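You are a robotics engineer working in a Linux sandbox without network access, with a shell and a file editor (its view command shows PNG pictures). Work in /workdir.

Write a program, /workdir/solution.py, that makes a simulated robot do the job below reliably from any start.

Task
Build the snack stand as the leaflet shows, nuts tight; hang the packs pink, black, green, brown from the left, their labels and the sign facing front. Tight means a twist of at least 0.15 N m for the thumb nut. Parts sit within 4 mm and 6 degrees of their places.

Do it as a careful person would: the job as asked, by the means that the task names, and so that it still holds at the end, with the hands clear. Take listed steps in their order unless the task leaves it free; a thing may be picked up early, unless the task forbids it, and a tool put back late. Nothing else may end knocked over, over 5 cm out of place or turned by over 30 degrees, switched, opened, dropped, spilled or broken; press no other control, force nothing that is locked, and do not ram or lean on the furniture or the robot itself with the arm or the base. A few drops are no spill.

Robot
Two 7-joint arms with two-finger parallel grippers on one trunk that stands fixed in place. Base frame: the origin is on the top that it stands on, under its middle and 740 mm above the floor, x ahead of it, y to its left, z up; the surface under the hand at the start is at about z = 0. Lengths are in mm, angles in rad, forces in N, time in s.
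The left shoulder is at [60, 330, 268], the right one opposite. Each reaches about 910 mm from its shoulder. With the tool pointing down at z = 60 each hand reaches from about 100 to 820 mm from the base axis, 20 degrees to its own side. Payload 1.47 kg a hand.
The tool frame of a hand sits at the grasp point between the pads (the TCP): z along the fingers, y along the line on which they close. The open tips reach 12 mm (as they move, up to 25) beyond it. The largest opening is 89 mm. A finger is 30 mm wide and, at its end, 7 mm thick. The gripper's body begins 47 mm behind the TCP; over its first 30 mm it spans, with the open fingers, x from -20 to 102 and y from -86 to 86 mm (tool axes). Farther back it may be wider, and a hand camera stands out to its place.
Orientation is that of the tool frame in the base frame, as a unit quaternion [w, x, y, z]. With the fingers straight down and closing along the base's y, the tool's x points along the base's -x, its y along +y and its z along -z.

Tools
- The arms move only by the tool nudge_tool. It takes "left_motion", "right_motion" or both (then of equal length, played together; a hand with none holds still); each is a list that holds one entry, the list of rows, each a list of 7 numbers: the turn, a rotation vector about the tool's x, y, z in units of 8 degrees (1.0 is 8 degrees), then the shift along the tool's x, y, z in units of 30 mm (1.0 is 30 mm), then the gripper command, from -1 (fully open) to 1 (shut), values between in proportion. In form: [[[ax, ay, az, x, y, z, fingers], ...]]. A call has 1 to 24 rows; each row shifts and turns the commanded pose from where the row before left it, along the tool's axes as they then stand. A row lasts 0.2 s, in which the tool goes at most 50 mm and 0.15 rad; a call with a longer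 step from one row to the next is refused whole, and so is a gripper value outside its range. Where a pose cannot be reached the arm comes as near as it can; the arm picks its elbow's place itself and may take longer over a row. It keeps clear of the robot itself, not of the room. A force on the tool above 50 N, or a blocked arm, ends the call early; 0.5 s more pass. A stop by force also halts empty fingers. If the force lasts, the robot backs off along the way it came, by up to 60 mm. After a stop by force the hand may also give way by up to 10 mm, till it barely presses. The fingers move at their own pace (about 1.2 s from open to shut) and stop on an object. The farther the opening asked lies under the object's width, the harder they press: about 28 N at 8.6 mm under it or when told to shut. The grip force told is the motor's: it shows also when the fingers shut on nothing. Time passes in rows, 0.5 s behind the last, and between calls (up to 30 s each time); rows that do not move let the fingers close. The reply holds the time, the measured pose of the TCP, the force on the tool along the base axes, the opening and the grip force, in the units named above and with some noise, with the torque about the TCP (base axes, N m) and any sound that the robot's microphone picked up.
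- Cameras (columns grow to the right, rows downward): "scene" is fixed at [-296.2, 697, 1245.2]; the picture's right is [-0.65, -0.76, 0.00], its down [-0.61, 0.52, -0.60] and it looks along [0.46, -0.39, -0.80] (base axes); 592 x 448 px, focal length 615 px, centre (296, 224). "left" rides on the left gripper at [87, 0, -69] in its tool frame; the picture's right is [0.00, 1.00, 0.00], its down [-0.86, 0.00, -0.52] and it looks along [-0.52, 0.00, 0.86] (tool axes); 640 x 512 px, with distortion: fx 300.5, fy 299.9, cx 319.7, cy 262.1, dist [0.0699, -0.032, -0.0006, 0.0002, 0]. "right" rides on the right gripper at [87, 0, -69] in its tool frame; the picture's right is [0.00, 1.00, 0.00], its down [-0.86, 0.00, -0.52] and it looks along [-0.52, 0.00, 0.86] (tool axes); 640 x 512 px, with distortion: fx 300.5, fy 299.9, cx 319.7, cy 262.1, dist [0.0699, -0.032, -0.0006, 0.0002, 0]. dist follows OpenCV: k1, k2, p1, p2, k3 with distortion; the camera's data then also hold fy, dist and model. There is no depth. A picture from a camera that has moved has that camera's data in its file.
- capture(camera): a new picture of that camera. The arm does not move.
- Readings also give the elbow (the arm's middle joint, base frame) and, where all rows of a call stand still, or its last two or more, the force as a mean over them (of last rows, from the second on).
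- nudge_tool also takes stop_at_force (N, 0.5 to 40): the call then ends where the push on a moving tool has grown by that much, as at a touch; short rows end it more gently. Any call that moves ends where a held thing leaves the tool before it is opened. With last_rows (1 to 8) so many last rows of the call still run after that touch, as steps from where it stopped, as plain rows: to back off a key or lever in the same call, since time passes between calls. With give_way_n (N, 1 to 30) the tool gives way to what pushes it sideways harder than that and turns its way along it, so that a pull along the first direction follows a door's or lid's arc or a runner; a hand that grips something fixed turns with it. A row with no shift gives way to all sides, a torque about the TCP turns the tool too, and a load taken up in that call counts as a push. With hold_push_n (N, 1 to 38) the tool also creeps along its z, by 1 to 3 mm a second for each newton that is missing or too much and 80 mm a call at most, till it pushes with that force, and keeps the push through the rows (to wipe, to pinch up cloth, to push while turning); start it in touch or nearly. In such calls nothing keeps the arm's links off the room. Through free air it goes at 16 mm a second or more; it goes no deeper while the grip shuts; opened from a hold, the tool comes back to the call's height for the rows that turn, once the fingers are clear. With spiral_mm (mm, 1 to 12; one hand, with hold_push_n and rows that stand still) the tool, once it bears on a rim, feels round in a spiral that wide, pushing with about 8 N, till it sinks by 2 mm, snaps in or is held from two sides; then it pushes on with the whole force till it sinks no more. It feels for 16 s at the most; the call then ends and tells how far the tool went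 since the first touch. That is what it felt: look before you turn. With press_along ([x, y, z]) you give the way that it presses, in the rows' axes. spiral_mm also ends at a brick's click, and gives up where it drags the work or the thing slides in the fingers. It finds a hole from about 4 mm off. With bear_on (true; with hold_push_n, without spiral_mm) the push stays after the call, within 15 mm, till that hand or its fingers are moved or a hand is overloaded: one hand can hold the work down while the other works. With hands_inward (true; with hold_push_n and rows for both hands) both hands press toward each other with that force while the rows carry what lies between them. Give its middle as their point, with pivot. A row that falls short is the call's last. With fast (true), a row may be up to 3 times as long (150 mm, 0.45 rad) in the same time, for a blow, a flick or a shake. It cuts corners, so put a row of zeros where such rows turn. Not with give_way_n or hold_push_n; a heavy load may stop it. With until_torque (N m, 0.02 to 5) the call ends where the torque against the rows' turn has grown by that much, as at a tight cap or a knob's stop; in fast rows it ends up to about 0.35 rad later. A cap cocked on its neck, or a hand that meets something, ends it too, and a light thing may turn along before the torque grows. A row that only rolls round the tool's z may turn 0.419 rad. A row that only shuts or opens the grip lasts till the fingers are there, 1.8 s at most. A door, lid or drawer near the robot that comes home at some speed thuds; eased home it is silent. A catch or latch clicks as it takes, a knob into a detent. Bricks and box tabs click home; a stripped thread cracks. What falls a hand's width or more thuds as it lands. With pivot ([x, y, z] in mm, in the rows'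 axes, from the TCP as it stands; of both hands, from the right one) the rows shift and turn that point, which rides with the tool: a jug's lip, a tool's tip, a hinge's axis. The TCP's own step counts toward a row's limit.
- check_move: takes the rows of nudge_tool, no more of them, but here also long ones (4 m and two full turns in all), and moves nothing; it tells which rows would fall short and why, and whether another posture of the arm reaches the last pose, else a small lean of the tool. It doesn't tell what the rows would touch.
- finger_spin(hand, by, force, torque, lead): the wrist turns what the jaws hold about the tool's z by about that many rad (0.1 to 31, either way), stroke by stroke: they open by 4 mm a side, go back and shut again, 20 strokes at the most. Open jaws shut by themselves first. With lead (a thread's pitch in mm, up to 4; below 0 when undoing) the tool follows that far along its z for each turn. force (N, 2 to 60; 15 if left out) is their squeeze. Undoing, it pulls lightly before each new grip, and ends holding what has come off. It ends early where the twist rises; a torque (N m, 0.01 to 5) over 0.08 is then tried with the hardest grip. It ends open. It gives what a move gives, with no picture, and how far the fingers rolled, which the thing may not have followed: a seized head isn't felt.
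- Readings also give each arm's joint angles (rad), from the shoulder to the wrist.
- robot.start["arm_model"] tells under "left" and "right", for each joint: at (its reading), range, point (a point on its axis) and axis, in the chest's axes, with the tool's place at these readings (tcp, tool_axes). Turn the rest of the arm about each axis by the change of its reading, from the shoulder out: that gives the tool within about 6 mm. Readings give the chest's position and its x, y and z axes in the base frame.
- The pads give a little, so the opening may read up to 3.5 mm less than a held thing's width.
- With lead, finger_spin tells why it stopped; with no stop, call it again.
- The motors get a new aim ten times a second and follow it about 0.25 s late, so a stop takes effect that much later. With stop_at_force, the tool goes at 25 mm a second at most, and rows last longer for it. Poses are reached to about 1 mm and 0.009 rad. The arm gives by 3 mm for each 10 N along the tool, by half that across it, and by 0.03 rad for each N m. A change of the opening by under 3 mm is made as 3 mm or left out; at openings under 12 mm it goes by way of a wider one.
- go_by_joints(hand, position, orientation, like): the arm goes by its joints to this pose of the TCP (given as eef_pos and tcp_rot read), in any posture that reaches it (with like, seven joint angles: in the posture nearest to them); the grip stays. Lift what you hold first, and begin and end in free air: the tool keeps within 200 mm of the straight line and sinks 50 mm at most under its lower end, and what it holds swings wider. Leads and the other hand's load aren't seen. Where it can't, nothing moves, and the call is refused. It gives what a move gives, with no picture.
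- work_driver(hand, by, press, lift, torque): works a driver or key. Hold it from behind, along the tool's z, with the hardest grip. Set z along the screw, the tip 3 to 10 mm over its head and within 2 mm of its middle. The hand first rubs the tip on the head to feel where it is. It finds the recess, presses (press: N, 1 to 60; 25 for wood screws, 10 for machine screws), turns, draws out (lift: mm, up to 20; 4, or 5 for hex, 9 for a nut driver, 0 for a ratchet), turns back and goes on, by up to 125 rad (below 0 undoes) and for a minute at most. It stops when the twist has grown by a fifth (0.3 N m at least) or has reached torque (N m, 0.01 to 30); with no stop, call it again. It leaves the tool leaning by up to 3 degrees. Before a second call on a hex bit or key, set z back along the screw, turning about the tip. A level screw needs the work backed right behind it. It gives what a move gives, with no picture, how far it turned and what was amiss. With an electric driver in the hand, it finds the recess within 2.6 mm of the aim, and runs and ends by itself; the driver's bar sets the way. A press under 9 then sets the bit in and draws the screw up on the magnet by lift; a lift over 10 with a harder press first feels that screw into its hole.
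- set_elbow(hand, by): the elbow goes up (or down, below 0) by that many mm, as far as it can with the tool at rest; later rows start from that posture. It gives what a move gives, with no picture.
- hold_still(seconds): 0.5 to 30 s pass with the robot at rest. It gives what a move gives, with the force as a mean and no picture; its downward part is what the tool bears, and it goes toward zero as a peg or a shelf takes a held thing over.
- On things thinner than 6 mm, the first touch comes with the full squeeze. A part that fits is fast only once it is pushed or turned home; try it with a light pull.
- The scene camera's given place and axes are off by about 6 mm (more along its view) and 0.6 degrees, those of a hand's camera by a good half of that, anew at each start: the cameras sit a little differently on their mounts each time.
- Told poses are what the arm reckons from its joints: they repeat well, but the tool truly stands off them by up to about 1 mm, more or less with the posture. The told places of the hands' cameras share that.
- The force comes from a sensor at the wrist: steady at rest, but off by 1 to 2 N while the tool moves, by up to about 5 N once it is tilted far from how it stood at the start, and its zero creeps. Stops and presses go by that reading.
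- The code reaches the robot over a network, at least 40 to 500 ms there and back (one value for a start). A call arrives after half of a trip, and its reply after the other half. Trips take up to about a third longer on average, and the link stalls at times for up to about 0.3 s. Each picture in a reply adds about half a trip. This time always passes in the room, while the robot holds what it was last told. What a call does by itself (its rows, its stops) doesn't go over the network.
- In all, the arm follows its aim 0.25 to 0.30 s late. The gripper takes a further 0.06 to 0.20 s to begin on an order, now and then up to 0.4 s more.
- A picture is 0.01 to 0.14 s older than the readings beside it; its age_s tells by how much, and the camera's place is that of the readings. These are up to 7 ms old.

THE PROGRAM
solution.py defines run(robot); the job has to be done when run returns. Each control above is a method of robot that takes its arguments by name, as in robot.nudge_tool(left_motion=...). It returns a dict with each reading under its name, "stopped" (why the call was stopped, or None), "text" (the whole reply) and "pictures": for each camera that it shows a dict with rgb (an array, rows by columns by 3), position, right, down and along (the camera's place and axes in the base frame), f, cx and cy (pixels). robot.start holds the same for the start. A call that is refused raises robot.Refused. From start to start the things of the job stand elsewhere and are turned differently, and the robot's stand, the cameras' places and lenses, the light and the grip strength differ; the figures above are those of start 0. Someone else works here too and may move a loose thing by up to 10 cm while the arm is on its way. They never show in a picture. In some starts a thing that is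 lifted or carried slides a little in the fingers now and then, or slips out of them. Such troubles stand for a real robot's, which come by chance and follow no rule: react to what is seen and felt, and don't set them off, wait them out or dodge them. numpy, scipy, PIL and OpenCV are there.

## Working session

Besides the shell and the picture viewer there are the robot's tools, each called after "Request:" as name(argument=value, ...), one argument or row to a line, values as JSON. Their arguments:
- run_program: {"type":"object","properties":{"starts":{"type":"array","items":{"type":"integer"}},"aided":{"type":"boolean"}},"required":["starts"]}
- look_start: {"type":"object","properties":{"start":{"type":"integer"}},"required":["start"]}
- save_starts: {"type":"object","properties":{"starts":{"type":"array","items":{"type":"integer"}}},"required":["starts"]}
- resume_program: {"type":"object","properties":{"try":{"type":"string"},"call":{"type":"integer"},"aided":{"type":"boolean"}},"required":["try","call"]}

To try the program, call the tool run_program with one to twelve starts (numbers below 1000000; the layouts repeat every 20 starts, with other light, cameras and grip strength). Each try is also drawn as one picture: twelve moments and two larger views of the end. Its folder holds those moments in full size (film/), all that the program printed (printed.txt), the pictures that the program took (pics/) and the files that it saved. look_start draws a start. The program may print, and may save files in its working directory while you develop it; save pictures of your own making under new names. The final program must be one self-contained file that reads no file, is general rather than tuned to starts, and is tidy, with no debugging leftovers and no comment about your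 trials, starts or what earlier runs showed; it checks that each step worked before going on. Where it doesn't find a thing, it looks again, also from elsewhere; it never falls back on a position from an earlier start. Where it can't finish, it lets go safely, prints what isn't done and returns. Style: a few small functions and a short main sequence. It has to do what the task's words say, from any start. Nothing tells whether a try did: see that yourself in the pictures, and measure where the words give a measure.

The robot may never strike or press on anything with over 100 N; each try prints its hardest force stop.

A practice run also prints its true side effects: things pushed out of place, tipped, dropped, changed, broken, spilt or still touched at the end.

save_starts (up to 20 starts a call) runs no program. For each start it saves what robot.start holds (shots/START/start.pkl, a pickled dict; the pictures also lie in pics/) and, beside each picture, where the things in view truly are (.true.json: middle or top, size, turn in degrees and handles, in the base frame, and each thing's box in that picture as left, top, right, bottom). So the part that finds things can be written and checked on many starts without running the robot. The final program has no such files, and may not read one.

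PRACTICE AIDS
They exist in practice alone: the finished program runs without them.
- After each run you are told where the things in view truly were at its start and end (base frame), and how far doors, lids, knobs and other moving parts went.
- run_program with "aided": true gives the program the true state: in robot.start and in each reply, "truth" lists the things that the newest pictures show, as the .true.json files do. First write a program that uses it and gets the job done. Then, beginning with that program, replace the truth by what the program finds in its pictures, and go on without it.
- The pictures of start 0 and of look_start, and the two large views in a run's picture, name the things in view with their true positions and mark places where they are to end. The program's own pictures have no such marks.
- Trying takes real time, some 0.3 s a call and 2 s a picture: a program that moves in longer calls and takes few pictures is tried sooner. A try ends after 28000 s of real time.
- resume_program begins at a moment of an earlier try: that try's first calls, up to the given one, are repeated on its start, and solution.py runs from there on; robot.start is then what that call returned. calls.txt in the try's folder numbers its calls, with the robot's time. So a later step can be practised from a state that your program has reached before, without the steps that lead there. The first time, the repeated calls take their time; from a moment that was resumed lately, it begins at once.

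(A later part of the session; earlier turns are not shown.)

Request:
run_program(
  starts=[141,142,143,146,147,148,149,151,152,154],
  aided=true,
)

```text
start 141: the program ran to its end; ended at 90 s after 27 calls; force stops 0; side effects: none; picture: runs/032_start141/film.png
truly, at the start (base frame, mm): stand base middle [234.0, -68.0, 18.0], turned -88.0 degrees; post middle [418.0, 322.0, 101.0], turned -86.0 degrees; post middle [422.0, 258.0, 101.0], turned -86.0 degrees; notched rail middle [356.0, -54.0, 29.0], turned 92.0 degrees; stand sign middle [431.0, -30.0, 50.0], turned -86.0 degrees; hook middle [256.0, 312.0, 27.0], turned -86.0 degrees; pink wafer hang pack middle [306.0, -396.0, 77.0], turned -100.0 degrees; hook middle [260.0, 248.0, 27.0], turned -86.0 degrees; spiral biscuit hang pack middle [184.0, -375.0, 77.0], turned -100.0 degrees; hook middle [366.0, 369.0, 30.0], turned 12.0 degrees; green wafer hang pack middle [367.0, -406.0, 77.0], turned -100.0 degrees; hook middle [394.0, 174.0, 16.0], turned 9.0 degrees; chocolate wafer hang pack middle [245.0, -386.0, 77.0], turned -100.0 degrees; thumb nut middle [191.0, 308.0, 10.0], turned -86.0 degrees; thumb nut middle [195.0, 244.0, 10.0], turned -86.0 degrees; rail rest middle [395.0, -32.0, 13.0], turned -86.0 degrees
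truly, at the end (base frame, mm): stand base middle [234.0, -68.0, 18.0], turned -88.0 degrees; post middle [418.0, 322.0, 101.0], turned -86.0 degrees; post middle [422.0, 258.0, 101.0], turned -86.0 degrees; notched rail middle [356.0, -54.0, 29.0], turned 92.0 degrees; stand sign middle [431.0, -30.0, 50.0], turned -86.0 degrees; hook middle [256.0, 312.0, 27.0], turned -86.0 degrees; pink wafer hang pack middle [306.0, -396.0, 77.0], turned -100.0 degrees; hook middle [260.0, 248.0, 27.0], turned -86.0 degrees; spiral biscuit hang pack middle [184.0, -375.0, 77.0], turned -100.0 degrees; hook middle [366.0, 369.0, 30.0], turned 12.0 degrees; green wafer hang pack middle [367.0, -406.0, 77.0], turned -100.0 degrees; hook middle [394.0, 174.0, 16.0], turned 9.0 degrees; chocolate wafer hang pack middle [245.0, -386.0, 77.0], turned -100.0 degrees; thumb nut middle [191.0, 308.0, 10.0], turned -86.0 degrees; thumb nut middle [195.0, 244.0, 10.0], turned -86.0 degrees
CRASH Failed('the black pack is not to be seen')

start 142: the program ran to its end; ended at 1301 s after 583 calls; force stops 0; side effects: none; picture: runs/032_start142/film.png
truly, at the start (base frame, mm): stand base middle [281.0, -133.0, 18.0], turned -88.0 degrees; post middle [463.0, 207.0, 101.0], turned -90.0 degrees; post middle [463.0, 143.0, 101.0], turned -90.0 degrees; notched rail middle [414.0, -183.0, 29.0], turned -95.0 degrees; stand sign middle [472.0, -188.0, 50.0], turned -95.0 degrees; hook middle [415.0, 250.0, 16.0], turned -86.0 degrees; pink wafer hang pack middle [350.0, -496.0, 77.0], turned -88.0 degrees; hook middle [300.0, 143.0, 26.0], turned -90.0 degrees; spiral biscuit hang pack middle [226.0, -500.0, 77.0], turned -88.0 degrees; hook middle [375.0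, 142.0, 26.0], turned -89.0 degrees; green wafer hang pack middle [412.0, -494.0, 77.0], turned -88.0 degrees; hook middle [502.0, 127.0, 16.0], turned 158.0 degrees; chocolate wafer hang pack middle [288.0, -498.0, 77.0], turned -88.0 degrees; thumb nut middle [294.0, 180.0, 10.0], turned -90.0 degrees; thumb nut middle [235.0, 143.0, 10.0], turned -90.0 degrees; rail rest middle [436.0, -185.0, 13.0], turned -95.0 degrees
truly, at the end (base frame, mm): stand base middle [281.0, -133.0, 18.0], turned -88.0 degrees; post middle [296.0, 57.0, 103.0], turned 125.0 degrees; post middle [309.0, -322.0, 103.0], turned 165.0 degrees; notched rail middle [308.0, -132.0, 193.0], turned -88.0 degrees; stand sign middle [470.0, -183.0, 62.0], turned -95.0 degrees; hook middle [280.0, -177.0, 195.0], turned -88.0 degrees; pink wafer hang pack middle [274.0, -3.0, 123.0], turned -88.0 degrees; hook middle [275.0, -4.0, 195.0], turned -88.0 degrees; spiral biscuit hang pack middle [275.0, -90.0, 123.0], turned -88.0 degrees; hook middle [278.0, -91.0, 195.0], turned -88.0 degrees; green wafer hang pack middle [279.0, -176.0, 123.0], turned -88.0 degrees; hook middle [283.0, -262.0, 195.0], turned -88.0 degrees; chocolate wafer hang pack middle [282.0, -261.0, 123.0], turned -88.0 degrees; thumb nut middle [308.0, -322.0, 192.0], turned -83.0 degrees; thumb nut middle [295.0, 57.0, 192.0], turned -46.0 degrees
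thumb nut: the post is not where it was
thumb nut: the post is not where it was
sign: the sign doesn't go home
sign: the sign doesn't go home
sign: the sign doesn't go home
CRASH RuntimeError('dev: 3 failures')

start 143: the program ran to its end; ended at 1438 s after 615 calls; force stops 0; side effects: none; picture: runs/032_start143/film.png
truly, at the start (base frame, mm): stand base middle [285.0, -51.0, 18.0], turned -88.0 degrees; post middle [465.0, 329.0, 101.0], turned -83.0 degrees; post middle [473.0, 265.0, 101.0], turned -83.0 degrees; notched rail middle [428.0, -34.0, 29.0], turned -89.0 degrees; stand sign middle [485.0, -33.0, 50.0], turned -89.0 degrees; hook middle [202.0, 369.0, 9.0], turned 160.0 degrees; pink wafer hang pack middle [342.0, -372.0, 77.0], turned -77.0 degrees; hook middle [311.0, 246.0, 27.0], turned -83.0 degrees; spiral biscuit hang pack middle [221.0, -400.0, 77.0], turned -77.0 degrees; hook middle [378.0, 318.0, 26.0], turned -83.0 degrees; green wafer hang pack middle [403.0, -358.0, 77.0], turned -77.0 degrees; hook middle [386.0, 255.0, 26.0], turned -83.0 degrees; chocolate wafer hang pack middle [282.0, -386.0, 77.0], turned -77.0 degrees; thumb nut middle [240.0, 301.0, 10.0], turned -83.0 degrees; thumb nut middle [247.0, 238.0, 10.0], turned -83.0 degrees; pouch tray middle [312.0, -379.0, 9.0], turned -77.0 degrees
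truly, at the end (base frame, mm): stand base middle [286.0, -51.0, 18.0], turned -88.0 degrees; post middle [298.0, 139.0, 103.0], turned 156.0 degrees; post middle [314.0, -239.0, 103.0], turned 166.0 degrees; notched rail middle [309.0, -50.0, 193.0], turned -88.0 degrees; stand sign middle [428.0, -32.0, 16.0], turned -89.0 degrees; hook middle [285.0, -180.0, 195.0], turned -88.0 degrees; pink wafer hang pack middle [274.0, 78.0, 122.0], turned -88.0 degrees; hook middle [275.0, 78.0, 195.0], turned -88.0 degrees; spiral biscuit hang pack middle [277.0, -8.0, 122.0], turned -87.0 degrees; hook middle [282.0, -94.0, 195.0], turned -88.0 degrees; green wafer hang pack middle [281.0, -94.0, 122.0], turned -87.0 degrees; hook middle [279.0, -8.0, 195.0], turned -88.0 degrees; chocolate wafer hang pack middle [285.0, -179.0, 122.0], turned -88.0 degrees; thumb nut middle [295.0, 139.0, 192.0], turned -14.0 degrees; thumb nut middle [311.0, -239.0, 192.0], turned -131.0 degrees
sign: the sign doesn't go home
sign: the sign doesn't go home
sign: the sign doesn't go home
CRASH RuntimeError('dev: 3 failures')

start 146: the program ran to its end; ended at 362 s after 157 calls; force stops 0; side effects: none; picture: runs/032_start146/film.png
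truly, at the start (base frame, mm): stand base middle [226.0, -29.0, 18.0], turned -83.0 degrees; post middle [431.0, 335.0, 101.0], turned -100.0 degrees; post middle [420.0, 272.0, 101.0], turned -100.0 degrees; notched rail middle [362.0, -28.0, 29.0], turned -90.0 degrees; stand sign middle [420.0, -28.0, 50.0], turned -90.0 degrees; hook middle [271.0, 364.0, 27.0], turned -100.0 degrees; pink wafer hang pack middle [328.0, -351.0, 77.0], turned -98.0 degrees; hook middle [260.0, 301.0, 27.0], turned -100.0 degrees; spiral biscuit hang pack middle [205.0, -333.0, 77.0], turned -98.0 degrees; hook middle [345.0, 351.0, 26.0], turned -100.0 degrees; green wafer hang pack middle [389.0, -360.0, 77.0], turned -98.0 degrees; hook middle [333.0, 288.0, 26.0], turned -100.0 degrees; chocolate wafer hang pack middle [267.0, -342.0, 77.0], turned -98.0 degrees; thumb nut middle [251.0, 261.0, 8.0], turned 31.0 degrees; thumb nut middle [194.0, 301.0, 10.0], turned -149.0 degrees; rail rest middle [384.0, -28.0, 13.0], turned -90.0 degrees
truly, at the end (base frame, mm): stand base middle [226.0, -29.0, 18.0], turned -83.0 degrees; post middle [224.0, 162.0, 103.0], turned -90.0 degrees; post middle [272.0, -215.0, 103.0], turned -83.0 degrees; notched rail middle [254.0, -25.0, 193.0], turned -83.0 degrees; stand sign middle [420.0, -28.0, 50.0], turned -90.0 degrees; hook middle [271.0, 364.0, 27.0], turned -100.0 degrees; pink wafer hang pack middle [328.0, -351.0, 77.0], turned -98.0 degrees; hook middle [260.0, 301.0, 27.0], turned -100.0 degrees; spiral biscuit hang pack middle [205.0, -333.0, 77.0], turned -98.0 degrees; hook middle [345.0, 351.0, 27.0], turned -100.0 degrees; green wafer hang pack middle [389.0, -360.0, 77.0], turned -98.0 degrees; hook middle [333.0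, 288.0, 27.0], turned -100.0 degrees; chocolate wafer hang pack middle [267.0, -342.0, 77.0], turned -98.0 degrees; thumb nut middle [251.0, 261.0, 8.0], turned 31.0 degrees; thumb nut middle [194.0, 302.0, 10.0], turned -149.0 degrees
thumb nut: the post is not where it was
thumb nut: the post is not where it was
thumb nut: the post is not where it was
CRASH RuntimeError('dev: 3 failures')

start 147: the program ran to its end; ended at 912 s after 369 calls; force stops 0; side effects: none; picture: runs/032_start147/film.png
truly, at the start (base frame, mm): stand base middle [242.0, -12.0, 18.0], turned -94.0 degrees; post middle [413.0, 357.0, 101.0], turned -90.0 degrees; post middle [413.0, 293.0, 101.0], turned -90.0 degrees; notched rail middle [374.0, -22.0, 29.0], turned -89.0 degrees; stand sign middle [432.0, -21.0, 50.0], turned -89.0 degrees; hook middle [250.0, 357.0, 27.0], turned -90.0 degrees; pink wafer hang pack middle [334.0, -351.0, 77.0], turned -95.0 degrees; hook middle [312.0, 263.0, 20.0], turned -65.0 degrees; spiral biscuit hang pack middle [210.0, -341.0, 77.0], turned -95.0 degrees; hook middle [325.0, 357.0, 26.0], turned -90.0 degrees; green wafer hang pack middle [395.0, -356.0, 77.0], turned -95.0 degrees; hook middle [432.0, 245.0, 16.0], turned -58.0 degrees; chocolate wafer hang pack middle [272.0, -346.0, 77.0], turned -95.0 degrees; thumb nut middle [182.0, 389.0, 10.0], turned -13.0 degrees; thumb nut middle [179.0, 249.0, 8.0], turned 59.0 degrees; rail rest middle [396.0, -22.0, 13.0], turned -89.0 degrees
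truly, at the end (base frame, mm): stand base middle [242.0, -12.0, 18.0], turned -94.0 degrees; post middle [277.0, 176.0, 103.0], turned -166.0 degrees; post middle [252.0, -203.0, 103.0], turned -166.0 degrees; notched rail middle [271.0, -15.0, 193.0], turned -94.0 degrees; stand sign middle [432.0, -21.0, 50.0], turned -89.0 degrees; hook middle [249.0, 359.0, 27.0], turned -89.0 degrees; pink wafer hang pack middle [334.0, -351.0, 77.0], turned -95.0 degrees; hook middle [312.0, 263.0, 20.0], turned -65.0 degrees; spiral biscuit hang pack middle [210.0, -341.0, 77.0], turned -95.0 degrees; hook middle [324.0, 357.0, 27.0], turned -90.0 degrees; green wafer hang pack middle [395.0, -356.0, 77.0], turned -95.0 degrees; hook middle [432.0, 245.0, 16.0], turned -58.0 degrees; chocolate wafer hang pack middle [272.0, -346.0, 77.0], turned -95.0 degrees; thumb nut middle [277.0, 176.0, 192.0], turned -113.0 degrees; thumb nut middle [252.0, -203.0, 192.0], turned 25.0 degrees
hook: the hook doesn't go in
hook: the hook doesn't go in
hook: the hook doesn't go in
CRASH RuntimeError('dev: 3 failures')

start 148: the program ran to its end; ended at 1034 s after 460 calls; force stops 0; side effects: none; picture: runs/032_start148/film.png
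truly, at the start (base frame, mm): stand base middle [243.0, -131.0, 18.0], turned -92.0 degrees; post middle [409.0, 238.0, 101.0], turned -86.0 degrees; post middle [414.0, 174.0, 101.0], turned -86.0 degrees; notched rail middle [365.0, -114.0, 29.0], turned -90.0 degrees; stand sign middle [423.0, -114.0, 50.0], turned -90.0 degrees; hook middle [296.0, 249.0, 20.0], turned 154.0 degrees; pink wafer hang pack middle [329.0, -435.0, 77.0], turned -87.0 degrees; hook middle [251.0, 162.0, 27.0], turned -86.0 degrees; spiral biscuit hang pack middle [205.0, -441.0, 77.0], turned -87.0 degrees; hook middle [363.0, 275.0, 20.0], turned -174.0 degrees; green wafer hang pack middle [391.0, -431.0, 77.0], turned -87.0 degrees; hook middle [326.0, 168.0, 26.0], turned -86.0 degrees; chocolate wafer hang pack middle [268.0, -438.0, 77.0], turned -87.0 degrees; thumb nut middle [178.0, 236.0, 10.0], turned -108.0 degrees; thumb nut middle [187.0, 157.0, 10.0], turned -86.0 degrees; pouch tray middle [298.0, -436.0, 9.0], turned -87.0 degrees
truly, at the end (base frame, mm): stand base middle [243.0, -131.0, 18.0], turned -92.0 degrees; post middle [271.0, 57.0, 103.0], turned 176.0 degrees; post middle [259.0, -322.0, 103.0], turned 157.0 degrees; notched rail middle [271.0, -133.0, 193.0], turned -92.0 degrees; stand sign middle [423.0, -114.0, 50.0], turned -90.0 degrees; hook middle [241.0, -175.0, 196.0], turned -91.0 degrees; pink wafer hang pack middle [329.0, -435.0, 77.0], turned -87.0 degrees; hook middle [244.0, -89.0, 196.0], turned -92.0 degrees; spiral biscuit hang pack middle [205.0, -441.0, 77.0], turned -87.0 degrees; hook middle [238.0, -259.0, 196.0], turned -93.0 degrees; green wafer hang pack middle [391.0, -431.0, 77.0], turned -87.0 degrees; hook middle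 [247.0, -2.0, 196.0], turned -92.0 degrees; chocolate wafer hang pack middle [268.0, -438.0, 77.0], turned -87.0 degrees; thumb nut middle [259.0, -322.0, 192.0], turned -128.0 degrees; thumb nut middle [271.0, 57.0, 192.0], turned -39.0 degrees
pink pack: there is no room to grasp the pink pack
pink pack: there is no room to grasp the pink pack
pink pack: there is no room to grasp the pink pack
CRASH RuntimeError('dev: 3 failures')

start 149: the program ran to its end; ended at 1196 s after 509 calls; force stops 0; side effects: none; picture: runs/032_start149/film.png
truly, at the start (base frame, mm): stand base middle [244.0, -26.0, 18.0], turned -91.0 degrees; post middle [442.0, 338.0, 101.0], turned -96.0 degrees; post middle [435.0, 274.0, 101.0], turned -96.0 degrees; notched rail middle [372.0, -6.0, 29.0], turned -88.0 degrees; stand sign middle [429.0, -4.0, 50.0], turned -88.0 degrees; hook middle [281.0, 358.0, 20.0], turned 28.0 degrees; pink wafer hang pack middle [330.0, -363.0, 77.0], turned -99.0 degrees; hook middle [273.0, 291.0, 27.0], turned -96.0 degrees; hook middle [401.0, 317.0, 13.0], turned -109.0 degrees; green wafer hang pack middle [391.0, -373.0, 77.0], turned -99.0 degrees; hook middle [348.0, 283.0, 26.0], turned -98.0 degrees; chocolate wafer hang pack middle [269.0, -353.0, 77.0], turned -99.0 degrees; thumb nut middle [190.0, 392.0, 8.0], turned 120.0 degrees; thumb nut middle [226.0, 254.0, 8.0], turned 44.0 degrees; rail rest middle [393.0, -5.0, 13.0], turned -88.0 degrees; pouch tray middle [300.0, -358.0, 9.0], turned -99.0 degrees
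truly, at the end (base frame, mm): stand base middle [244.0, -26.0, 18.0], turned -91.0 degrees; post middle [267.0, 164.0, 103.0], turned 175.0 degrees; post middle [262.0, -216.0, 103.0], turned 160.0 degrees; notched rail middle [269.0, -27.0, 193.0], turned -91.0 degrees; stand sign middle [429.0, -4.0, 50.0], turned -88.0 degrees; hook middle [242.0, 103.0, 195.0], turned -91.0 degrees; pink wafer hang pack middle [241.0, 103.0, 122.0], turned -91.0 degrees; hook middle [237.0, -156.0, 195.0], turned -91.0 degrees; spiral biscuit hang pack middle [240.0, 16.0, 122.0], turned -91.0 degrees; hook middle [239.0, -69.0, 195.0], turned -91.0 degrees; green wafer hang pack middle [238.0, -68.0, 122.0], turned -90.0 degrees; hook middle [241.0, 16.0, 195.0], turned -91.0 degrees; chocolate wafer hang pack middle [237.0, -314.0, 21.0], turned 152.0 degrees; thumb nut middle [260.0, -216.0, 192.0], turned 39.0 degrees; thumb nut middle [265.0, 164.0, 192.0], turned 169.0 degrees
brown pack: there is no free way for the brown pack
brown pack: there is no free way for the brown pack
brown pack: there is no free way for the brown pack
CRASH RuntimeError('dev: 3 failures')

start 151: the program ran to its end; ended at 1026 s after 412 calls; force stops 0; side effects: none; picture: runs/032_start151/film.png
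truly, at the start (base frame, mm): stand base middle [221.0, -70.0, 18.0], turned -91.0 degrees; post middle [411.0, 298.0, 101.0], turned -86.0 degrees; post middle [415.0, 234.0, 101.0], turned -86.0 degrees; notched rail middle [354.0, -81.0, 29.0], turned -89.0 degrees; stand sign middle [411.0, -80.0, 50.0], turned -89.0 degrees; hook middle [251.0, 263.0, 20.0], turned 167.0 degrees; pink wafer hang pack middle [333.0, -395.0, 77.0], turned -98.0 degrees; spiral biscuit hang pack middle [210.0, -377.0, 77.0], turned -98.0 degrees; hook middle [323.0, 293.0, 26.0], turned -86.0 degrees; green wafer hang pack middle [394.0, -404.0, 77.0], turned -98.0 degrees; hook middle [397.0, 363.0, 30.0], turned 2.0 degrees; chocolate wafer hang pack middle [272.0, -386.0, 77.0], turned -98.0 degrees; rail rest middle [376.0, -80.0, 13.0], turned -89.0 degrees; pouch tray middle [303.0, -390.0, 9.0], turned -98.0 degrees; parts board middle [301.0, 259.0, 15.0], turned -86.0 degrees; leaflet middle [579.0, 352.0, 133.0], turned -87.0 degrees
truly, at the end (base frame, mm): stand base middle [221.0, -70.0, 18.0], turned -91.0 degrees; post middle [247.0, 120.0, 103.0], turned -171.0 degrees; post middle [240.0, -260.0, 103.0], turned -180.0 degrees; notched rail middle [250.0, -71.0, 193.0], turned -91.0 degrees; stand sign middle [411.0, -80.0, 50.0], turned -89.0 degrees; hook middle [224.0, 58.0, 196.0], turned -91.0 degrees; pink wafer hang pack middle [331.0, -391.0, 77.0], turned -97.0 degrees; hook middle [223.0, -28.0, 196.0], turned -91.0 degrees; spiral biscuit hang pack middle [210.0, -377.0, 77.0], turned -98.0 degrees; hook middle [221.0, -114.0, 196.0], turned -91.0 degrees; green wafer hang pack middle [395.0, -404.0, 77.0], turned -98.0 degrees; hook middle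 [220.0, -200.0, 196.0], turned -91.0 degrees; chocolate wafer hang pack middle [272.0, -386.0, 77.0], turned -98.0 degrees; thumb nut middle [247.0, 120.0, 192.0], turned -43.0 degrees; thumb nut middle [240.0, -260.0, 192.0], turned -118.0 degrees
pink pack: there is no free way for the pink pack
pink pack: there is no free way for the pink pack
pink pack: there is no free way for the pink pack
CRASH RuntimeError('dev: 3 failures')

start 152: the program ran to its end; ended at 1222 s after 540 calls; force stops 0; side effects: show sign is still touched; picture: runs/032_start152/film.png
truly, at the start (base frame, mm): stand base middle [305.0, -8.0, 18.0], turned -90.0 degrees; post middle [479.0, 346.0, 101.0], turned -92.0 degrees; post middle [476.0, 282.0, 101.0], turned -92.0 degrees; notched rail middle [433.0, -6.0, 29.0], turned -92.0 degrees; stand sign middle [491.0, -8.0, 50.0], turned -92.0 degrees; hook middle [316.0, 352.0, 27.0], turned -92.0 degrees; pink wafer hang pack middle [351.0, -328.0, 77.0], turned -95.0 degrees; hook middle [314.0, 288.0, 27.0], turned -92.0 degrees; spiral biscuit hang pack middle [227.0, -317.0, 77.0], turned -95.0 degrees; hook middle [391.0, 349.0, 26.0], turned -92.0 degrees; green wafer hang pack middle [413.0, -334.0, 77.0], turned -95.0 degrees; hook middle [389.0, 285.0, 26.0], turned -92.0 degrees; chocolate wafer hang pack middle [290.0, -322.0, 77.0], turned -95.0 degrees; thumb nut middle [251.0, 354.0, 10.0], turned -92.0 degrees; thumb nut middle [249.0, 290.0, 10.0], turned -92.0 degrees; pouch tray middle [320.0, -325.0, 9.0], turned -95.0 degrees
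truly, at the end (base frame, mm): stand base middle [302.0, -9.0, 18.0], turned -89.0 degrees; post middle [319.0, 181.0, 103.0], turned 174.0 degrees; post middle [327.0, -198.0, 102.0], turned -177.0 degrees; notched rail middle [328.0, -9.0, 193.0], turned -89.0 degrees; stand sign middle [348.0, -8.0, 222.0], turned -90.0 degrees; hook middle [302.0, -139.0, 195.0], turned -89.0 degrees; pink wafer hang pack middle [297.0, 119.0, 123.0], turned -89.0 degrees; hook middle [297.0, 119.0, 195.0], turned -89.0 degrees; spiral biscuit hang pack middle [298.0, 33.0, 123.0], turned -89.0 degrees; hook middle [300.0, -53.0, 195.0], turned -89.0 degrees; green wafer hang pack middle [300.0, -52.0, 122.0], turned -89.0 degrees; hook middle [298.0, 33.0, 195.0], turned -89.0 degrees; chocolate wafer hang pack middle [303.0, -139.0, 123.0], turned -89.0 degrees; thumb nut middle [318.0, 181.0, 192.0], turned 153.0 degrees; thumb nut middle [326.0, -199.0, 192.0], turned -47.0 degrees; rail rest middle [454.0, -7.0, 13.0], turned -92.0 degrees
sign: the sign doesn't go home
sign: the sign doesn't go home
sign: row 1 steps farther than a row can; nothing moved
sign: row 1 steps farther than a row can; nothing moved
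sign: row 1 steps farther than a row can; nothing moved
sign: row 1 steps farther than a row can; nothing moved
CRASH Failed('the sign could not be fitted')

start 154: the program ran to its end; ended at 499 s after 202 calls; force stops 0; side effects: none; picture: runs/032_start154/film.png
truly, at the start (base frame, mm): stand base middle [249.0, -86.0, 18.0], turned 93.0 degrees; post middle [412.0, 307.0, 101.0], turned -90.0 degrees; post middle [412.0, 243.0, 101.0], turned -90.0 degrees; notched rail middle [374.0, -31.0, 29.0], turned -92.0 degrees; stand sign middle [431.0, -33.0, 50.0], turned -92.0 degrees; hook middle [240.0, 336.0, 20.0], turned 128.0 degrees; pink wafer hang pack middle [308.0, -419.0, 77.0], turned -104.0 degrees; hook middle [268.0, 202.0, 16.0], turned -91.0 degrees; spiral biscuit hang pack middle [188.0, -388.0, 77.0], turned -104.0 degrees; hook middle [312.0, 367.0, 9.0], turned -165.0 degrees; green wafer hang pack middle [369.0, -434.0, 77.0], turned -104.0 degrees; hook middle [325.0, 243.0, 26.0], turned -90.0 degrees; chocolate wafer hang pack middle [249.0, -404.0, 77.0], turned -104.0 degrees; thumb nut middle [185.0, 307.0, 10.0], turned -90.0 degrees; pouch tray middle [279.0, -411.0, 9.0], turned -104.0 degrees; rail rest middle [396.0, -32.0, 13.0], turned -92.0 degrees
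truly, at the end (base frame, mm): stand base middle [249.0, -86.0, 18.0], turned 93.0 degrees; post middle [238.0, -277.0, 103.0], turned -90.0 degrees; post middle [216.0, 102.0, 103.0], turned -92.0 degrees; notched rail middle [205.0, -15.0, 37.0], turned 98.0 degrees; stand sign middle [431.0, -33.0, 50.0], turned -92.0 degrees; hook middle [240.0, 336.0, 20.0], turned 128.0 degrees; pink wafer hang pack middle [308.0, -419.0, 77.0], turned -104.0 degrees; hook middle [268.0, 202.0, 16.0], turned -91.0 degrees; spiral biscuit hang pack middle [188.0, -388.0, 77.0], turned -104.0 degrees; hook middle [312.0, 367.0, 9.0], turned -165.0 degrees; green wafer hang pack middle [369.0, -434.0, 77.0], turned -104.0 degrees; hook middle [325.0, 243.0, 27.0], turned -90.0 degrees; chocolate wafer hang pack middle [249.0, -404.0, 77.0], turned -104.0 degrees; thumb nut middle [185.0, 307.0, 10.0], turned -90.0 degrees; thumb nut middle [185.0, 243.0, 10.0], turned -90.0 degrees
rail: the rail is not where it was
rail: the rail is not where it was
rail: the left hand can't reach the rail
CRASH RuntimeError('dev: 3 failures')
```

```bash
cd /workdir
ls -l --time-style=full-iso runs/032_start143/log.txt | awk '{print $7}'; W=175 ./lg 032_start152 "step 15" 70 | grep -v go_by
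```

```text
18:48:06.316107179
-- step 15 set_sign
 #483 l nudge1 t1142.7 p[160.2 330.2 600.2] y-119.7 z[-0.002 -0.001] w13.9/0 F[0.2 0. -0.3] M[0.02 0.01 -0.01] 
 #489 r nudge1 t1150.5 p[160.5 -329.7 599.9] y119.8 z[0.001 0.002] w13.9/0 F[0.5 -0.4 0.3] M[0.08 0.1 -0.01] 
 #494 picture 494l
 * sign check [492.5 -7.8 4.9] y-1.9 z[-0.039 -0.034] 0.71 [1.409 6.371 -0.208 0.178 -0.599 -0.531]
 #495 picture 495r
 * sign check [490.2 -7.7 4.9] y-1.8 z[-0.03 -0.034] 0.86 [-2.297 -0.054 0.072 0.005 0.499 0.075]
 #496 l nudge5 t1160.0 p[491.8 84.8 129.5] y-91.6 z[0.039 0.032] w13.9/0 F[0.1 0. -0.1] M[0.01 0. -0.01] saf6 
 #496 r nudge5 t1160.0 p[484.5 -105.3 123.4] y88.6 z[0.03 0.032] w13.9/0 F[0.6 -0.2 0.7] M[0.03 0.11 0.] saf6 
 #497 l nudge9 t1162.4 p[491.5 83.9 104.] y-91.6 z[0.039 0.032] w13.9/0 F[0.2 -0.1 -0.2] M[0.03 0.02 -0.01] saf6 
 #497 r nudge9 t1162.4 p[484.4 -105.7 97.5] y88.6 z[0.03 0.032] w13.9/0 F[0.4 -0.3 0.8] M[0.06 0.08 0.] saf6 
 #498 l nudge1 t1163.9 p[491.6 83.9 104.2] y-91.7 z[0.039 0.032] w3.6/26 F[0.2 0. -0.1] M[0.07 0. -0.09] 
 #498 r nudge1 t1163.9 p[484.6 -105.6 97.6] y88.2 z[0.033 0.032] w3.6/25 F[0.9 -0.1 0.7] M[0. 0.03 0.05] 
 #499 l nudge8 t1166.2 p[491.7 83.6 136.9] y-91.7 z[0.039 0.032] w3.6/26 F[-0.2 -0.2 -0.6] M[0.08 0.04 -0.14] 
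 #499 r nudge8 t1166.2 p[484.3 -105.8 130.2] y88.2 z[0.032 0.031] w3.6/25 F[0.8 -0.4 0.2] M[0. 0.06 0.04] 
 #500 l nudge9 t1168.7 p[491. 83.7 315.1] y-91.9 z[0.036 0.038] w3.6/25 F[-0.5 -1.3 -0.5] M[0.18 0.08 -0.02] 
 #500 r nudge9 t1168.7 p[484.1 -105.7 308.3] y88.3 z[0.029 0.034] w3.6/25 F[1.4 0.9 0.] M[-0.09 0.06 -0.15] 
 #501 l nudge1 t1169.5 p[491.2 83.5 315.6] y-91.9 z[0.037 0.033] w3.6/25 F[-0.3 -1. 0.2] M[0.1 0.09 -0.03] 
 #501 r nudge1 t1169.5 p[484.3 -105.8 309.2] y88.4 z[0.03 0.029] w3.6/25 F[1.2 0.5 -0.7] M[-0.16 0.06 -0.11] 
 #502 l nudge6 t1171.4 p[379. 86.1 312.5] y-89.9 z[-0. 0.003] w3.6/25 F[0.1 -1.7 1.3] M[0.02 0.05 -0.04] 
 #502 r nudge6 t1171.4 p[378.9 -103.8 312.3] y90.2 z[-0.008 -0.] w3.6/25 F[0.5 1.3 -1.2] M[-0.25 0.03 0.] 
 #503 picture 503l
 * sign in hand [378.8 -8.6 217.2] y0.0 z[0.002 0.015] 0.84 [1.77 -0.048 0.11 0.113 -0.705 0.141]
 * rail check [323.6 -8. 177.9] y0.1 z[-0.006 0.003] 0.8 [-3.954 0.74 0.056 0.002 -0.38 -0.08]
 #504 picture 504r
 * sign in hand [377.7 -9.3 214.6] y0.3 z[0.006 0.03] 0.79 [-2.434 0.177 -1.641 0.175 1.554 -0.009]
 * rail check [322.6 -9.1 177.8] y0.4 z[-0.007 0.002] 0.74 [-0.923 -1.131 -0.075 0.01 -0.018 0.262]
 * rims [343.676 153.091 207.851] [344.358 -169.293 207.851] 322.39
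 #505 l nudge2 t1173.2 p[343.2 84.7 310.9] y-90.0 z[-0.001 -0.013] w3.6/26 F[-0.5 -1.5 0.9] M[-0.01 0.02 -0.04] 
 #505 r nudge2 t1173.2 p[342.7 -105.2 313.7] y90.2 z[-0.004 -0.016] w3.6/26 F[1. 1.2 -1.1] M[-0.17 0.07 -0.09] 
 #506 l nudge14 t1176.7 p[343.6 84.1 297.4] y-89.9 z[-0.001 -0.013] w3.6/26 F[-0.4 -0.6 0.4] M[0.02 -0.03 -0.01] saf3.5 
 #506 r nudge14 t1176.7 p[343.3 -106. 299.7] y90.3 z[-0.006 -0.014] w3.6/26 F[0.5 -0.1 -0.6] M[-0.06 0.05 -0.04] saf3.5 
 * enter -2.04
 #507 l nudge1 t1177.5 p[343.7 86.9 299.] y-90.0 z[-0.001 -0.013] w3.6/25 F[-0.4 -1.9 0.5] M[0.09 -0.01 -0.02] 
 #507 r nudge1 t1177.5 p[343. -102.8 301.5] y90.2 z[-0.006 -0.014] w3.6/26 F[0.1 1.1 -0.4] M[-0.05 -0.04 -0.07] 
 #508 l nudge11 t1180.4 p[343.5 86.8 288.8] y-89.8 z[-0.001 -0.01] w3.6/25 F[0.2 -0.2 1.] M[0.11 0.02 0.01] saf3.5 
 #508 r nudge11 t1180.4 p[343. -103. 290.6] y90.3 z[-0.006 -0.011] w3.6/26 F[0.1 -0.2 -0.1] M[0.01 0.01 -0.04] saf3.5 
 * enter -1.57
 #509 l nudge20 t1183.3 p[344.2 86.2 287.] y-89.9 z[0.003 0.008] w3.6/25 F[-0.2 -1.2 1.] M[0.17 0.03 0.02] saf8 stopped in row 11 (left hand): F
 #509 r nudge20 t1183.3 p[343.8 -103.9 284.6] y90.3 z[-0.007 0.01] w3.6/26 F[1. 1. 0.8] M[0.21 0.02 -0.01] saf8 stopped in row 11 (left hand): F
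 * home 10.81
PRINT sign: the sign doesn't go home
 #510 l nudge12 t1186.4 p[343.6 86.6 330.6] y-89.8 z[0.001 0.004] w3.6/25 F[0.3 -0.7 -2.1] M[0.09 0.03 -0.02] saf12 
 #510 r nudge12 t1186.4 p[343.8 -103.3 329.2] y90.3 z[-0.008 0.003] w3.6/25 F[0.1 0.2 1.6] M[0.29 0.04 0.04] saf12 
 #511 l nudge1 t1187.2 p[343.6 86.6 330.6] y-89.8 z[0.001 0.004] w3.6/25 F[0.4 -0.1 -2.1] M[0.1 0.05 0.] 
 #511 r nudge1 t1187.2 p[343.8 -103.3 329.1] y90.3 z[-0.007 0.004] w3.6/26 F[0. -0.4 1.7] M[0.27 0.02 0.03] 
 #512 l nudge2 t1188.5 p[373.2 84.2 311.] y-89.5 z[0.004 0.024] w3.6/25 F[-0.1 -1.7 -1.9] M[0.25 -0.02 -0.05] 
 #512 r nudge2 t1188.5 p[374.2 -105.7 306.] y90.6 z[-0.002 0.024] w3.6/25 F[0.5 1.2 1.8] M[0.15 0.09 0.05] 
 #513 picture 513l
 * sign in hand [374. -7.9 214.4] y0.4 z[-0.002 0.001] 0.86 [1.224 -0.038 0.04 0.251 0.087 -0.09]
 * rail check [323.4 -8.1 177.9] y0.1 z[-0.01 0.002] 0.82 [0.779 1.007 0.016 -0.001 -0.188 -0.254]
 #514 picture 514r
 * sign in hand [373. -8.8 210.9] y0.7 z[-0.001 0.018] 0.81 [-1.291 0.035 -1.52 -0.103 0.435 -0.094]
 * rail check [322.3 -9.4 177.9] y0.4 z[-0.008 0.002] 0.75 [-1.162 -1.223 0.017 -0. 0.115 0.263]
 * rims [343.397 152.968 207.971] [343.993 -169.279 207.971] 322.25
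```

```bash
cd /workdir && ls && wc -l src/*.py
```

```text
ba.py
devlib.py
dims.py
dry.py
dryall
exp.py
expbase.py
fingerfit.py
lg
pics
py
runs
shots
solution.py
src
start0
tmp
tri.py
v.py
   72 src/a_geom.py
  165 src/b_cam.py
  204 src/c_world.py
  234 src/d_arm.py
   63 src/dev0.py
  117 src/e_fit.py
   33 src/f_parts.py
   83 src/g_find.py
  183 src/h_hands.py
  162 src/i_job.py
  201 src/j_small.py
   62 src/k_main.py
   24 src/kin0.py
   77 src/zdev.py
 1680 total
```

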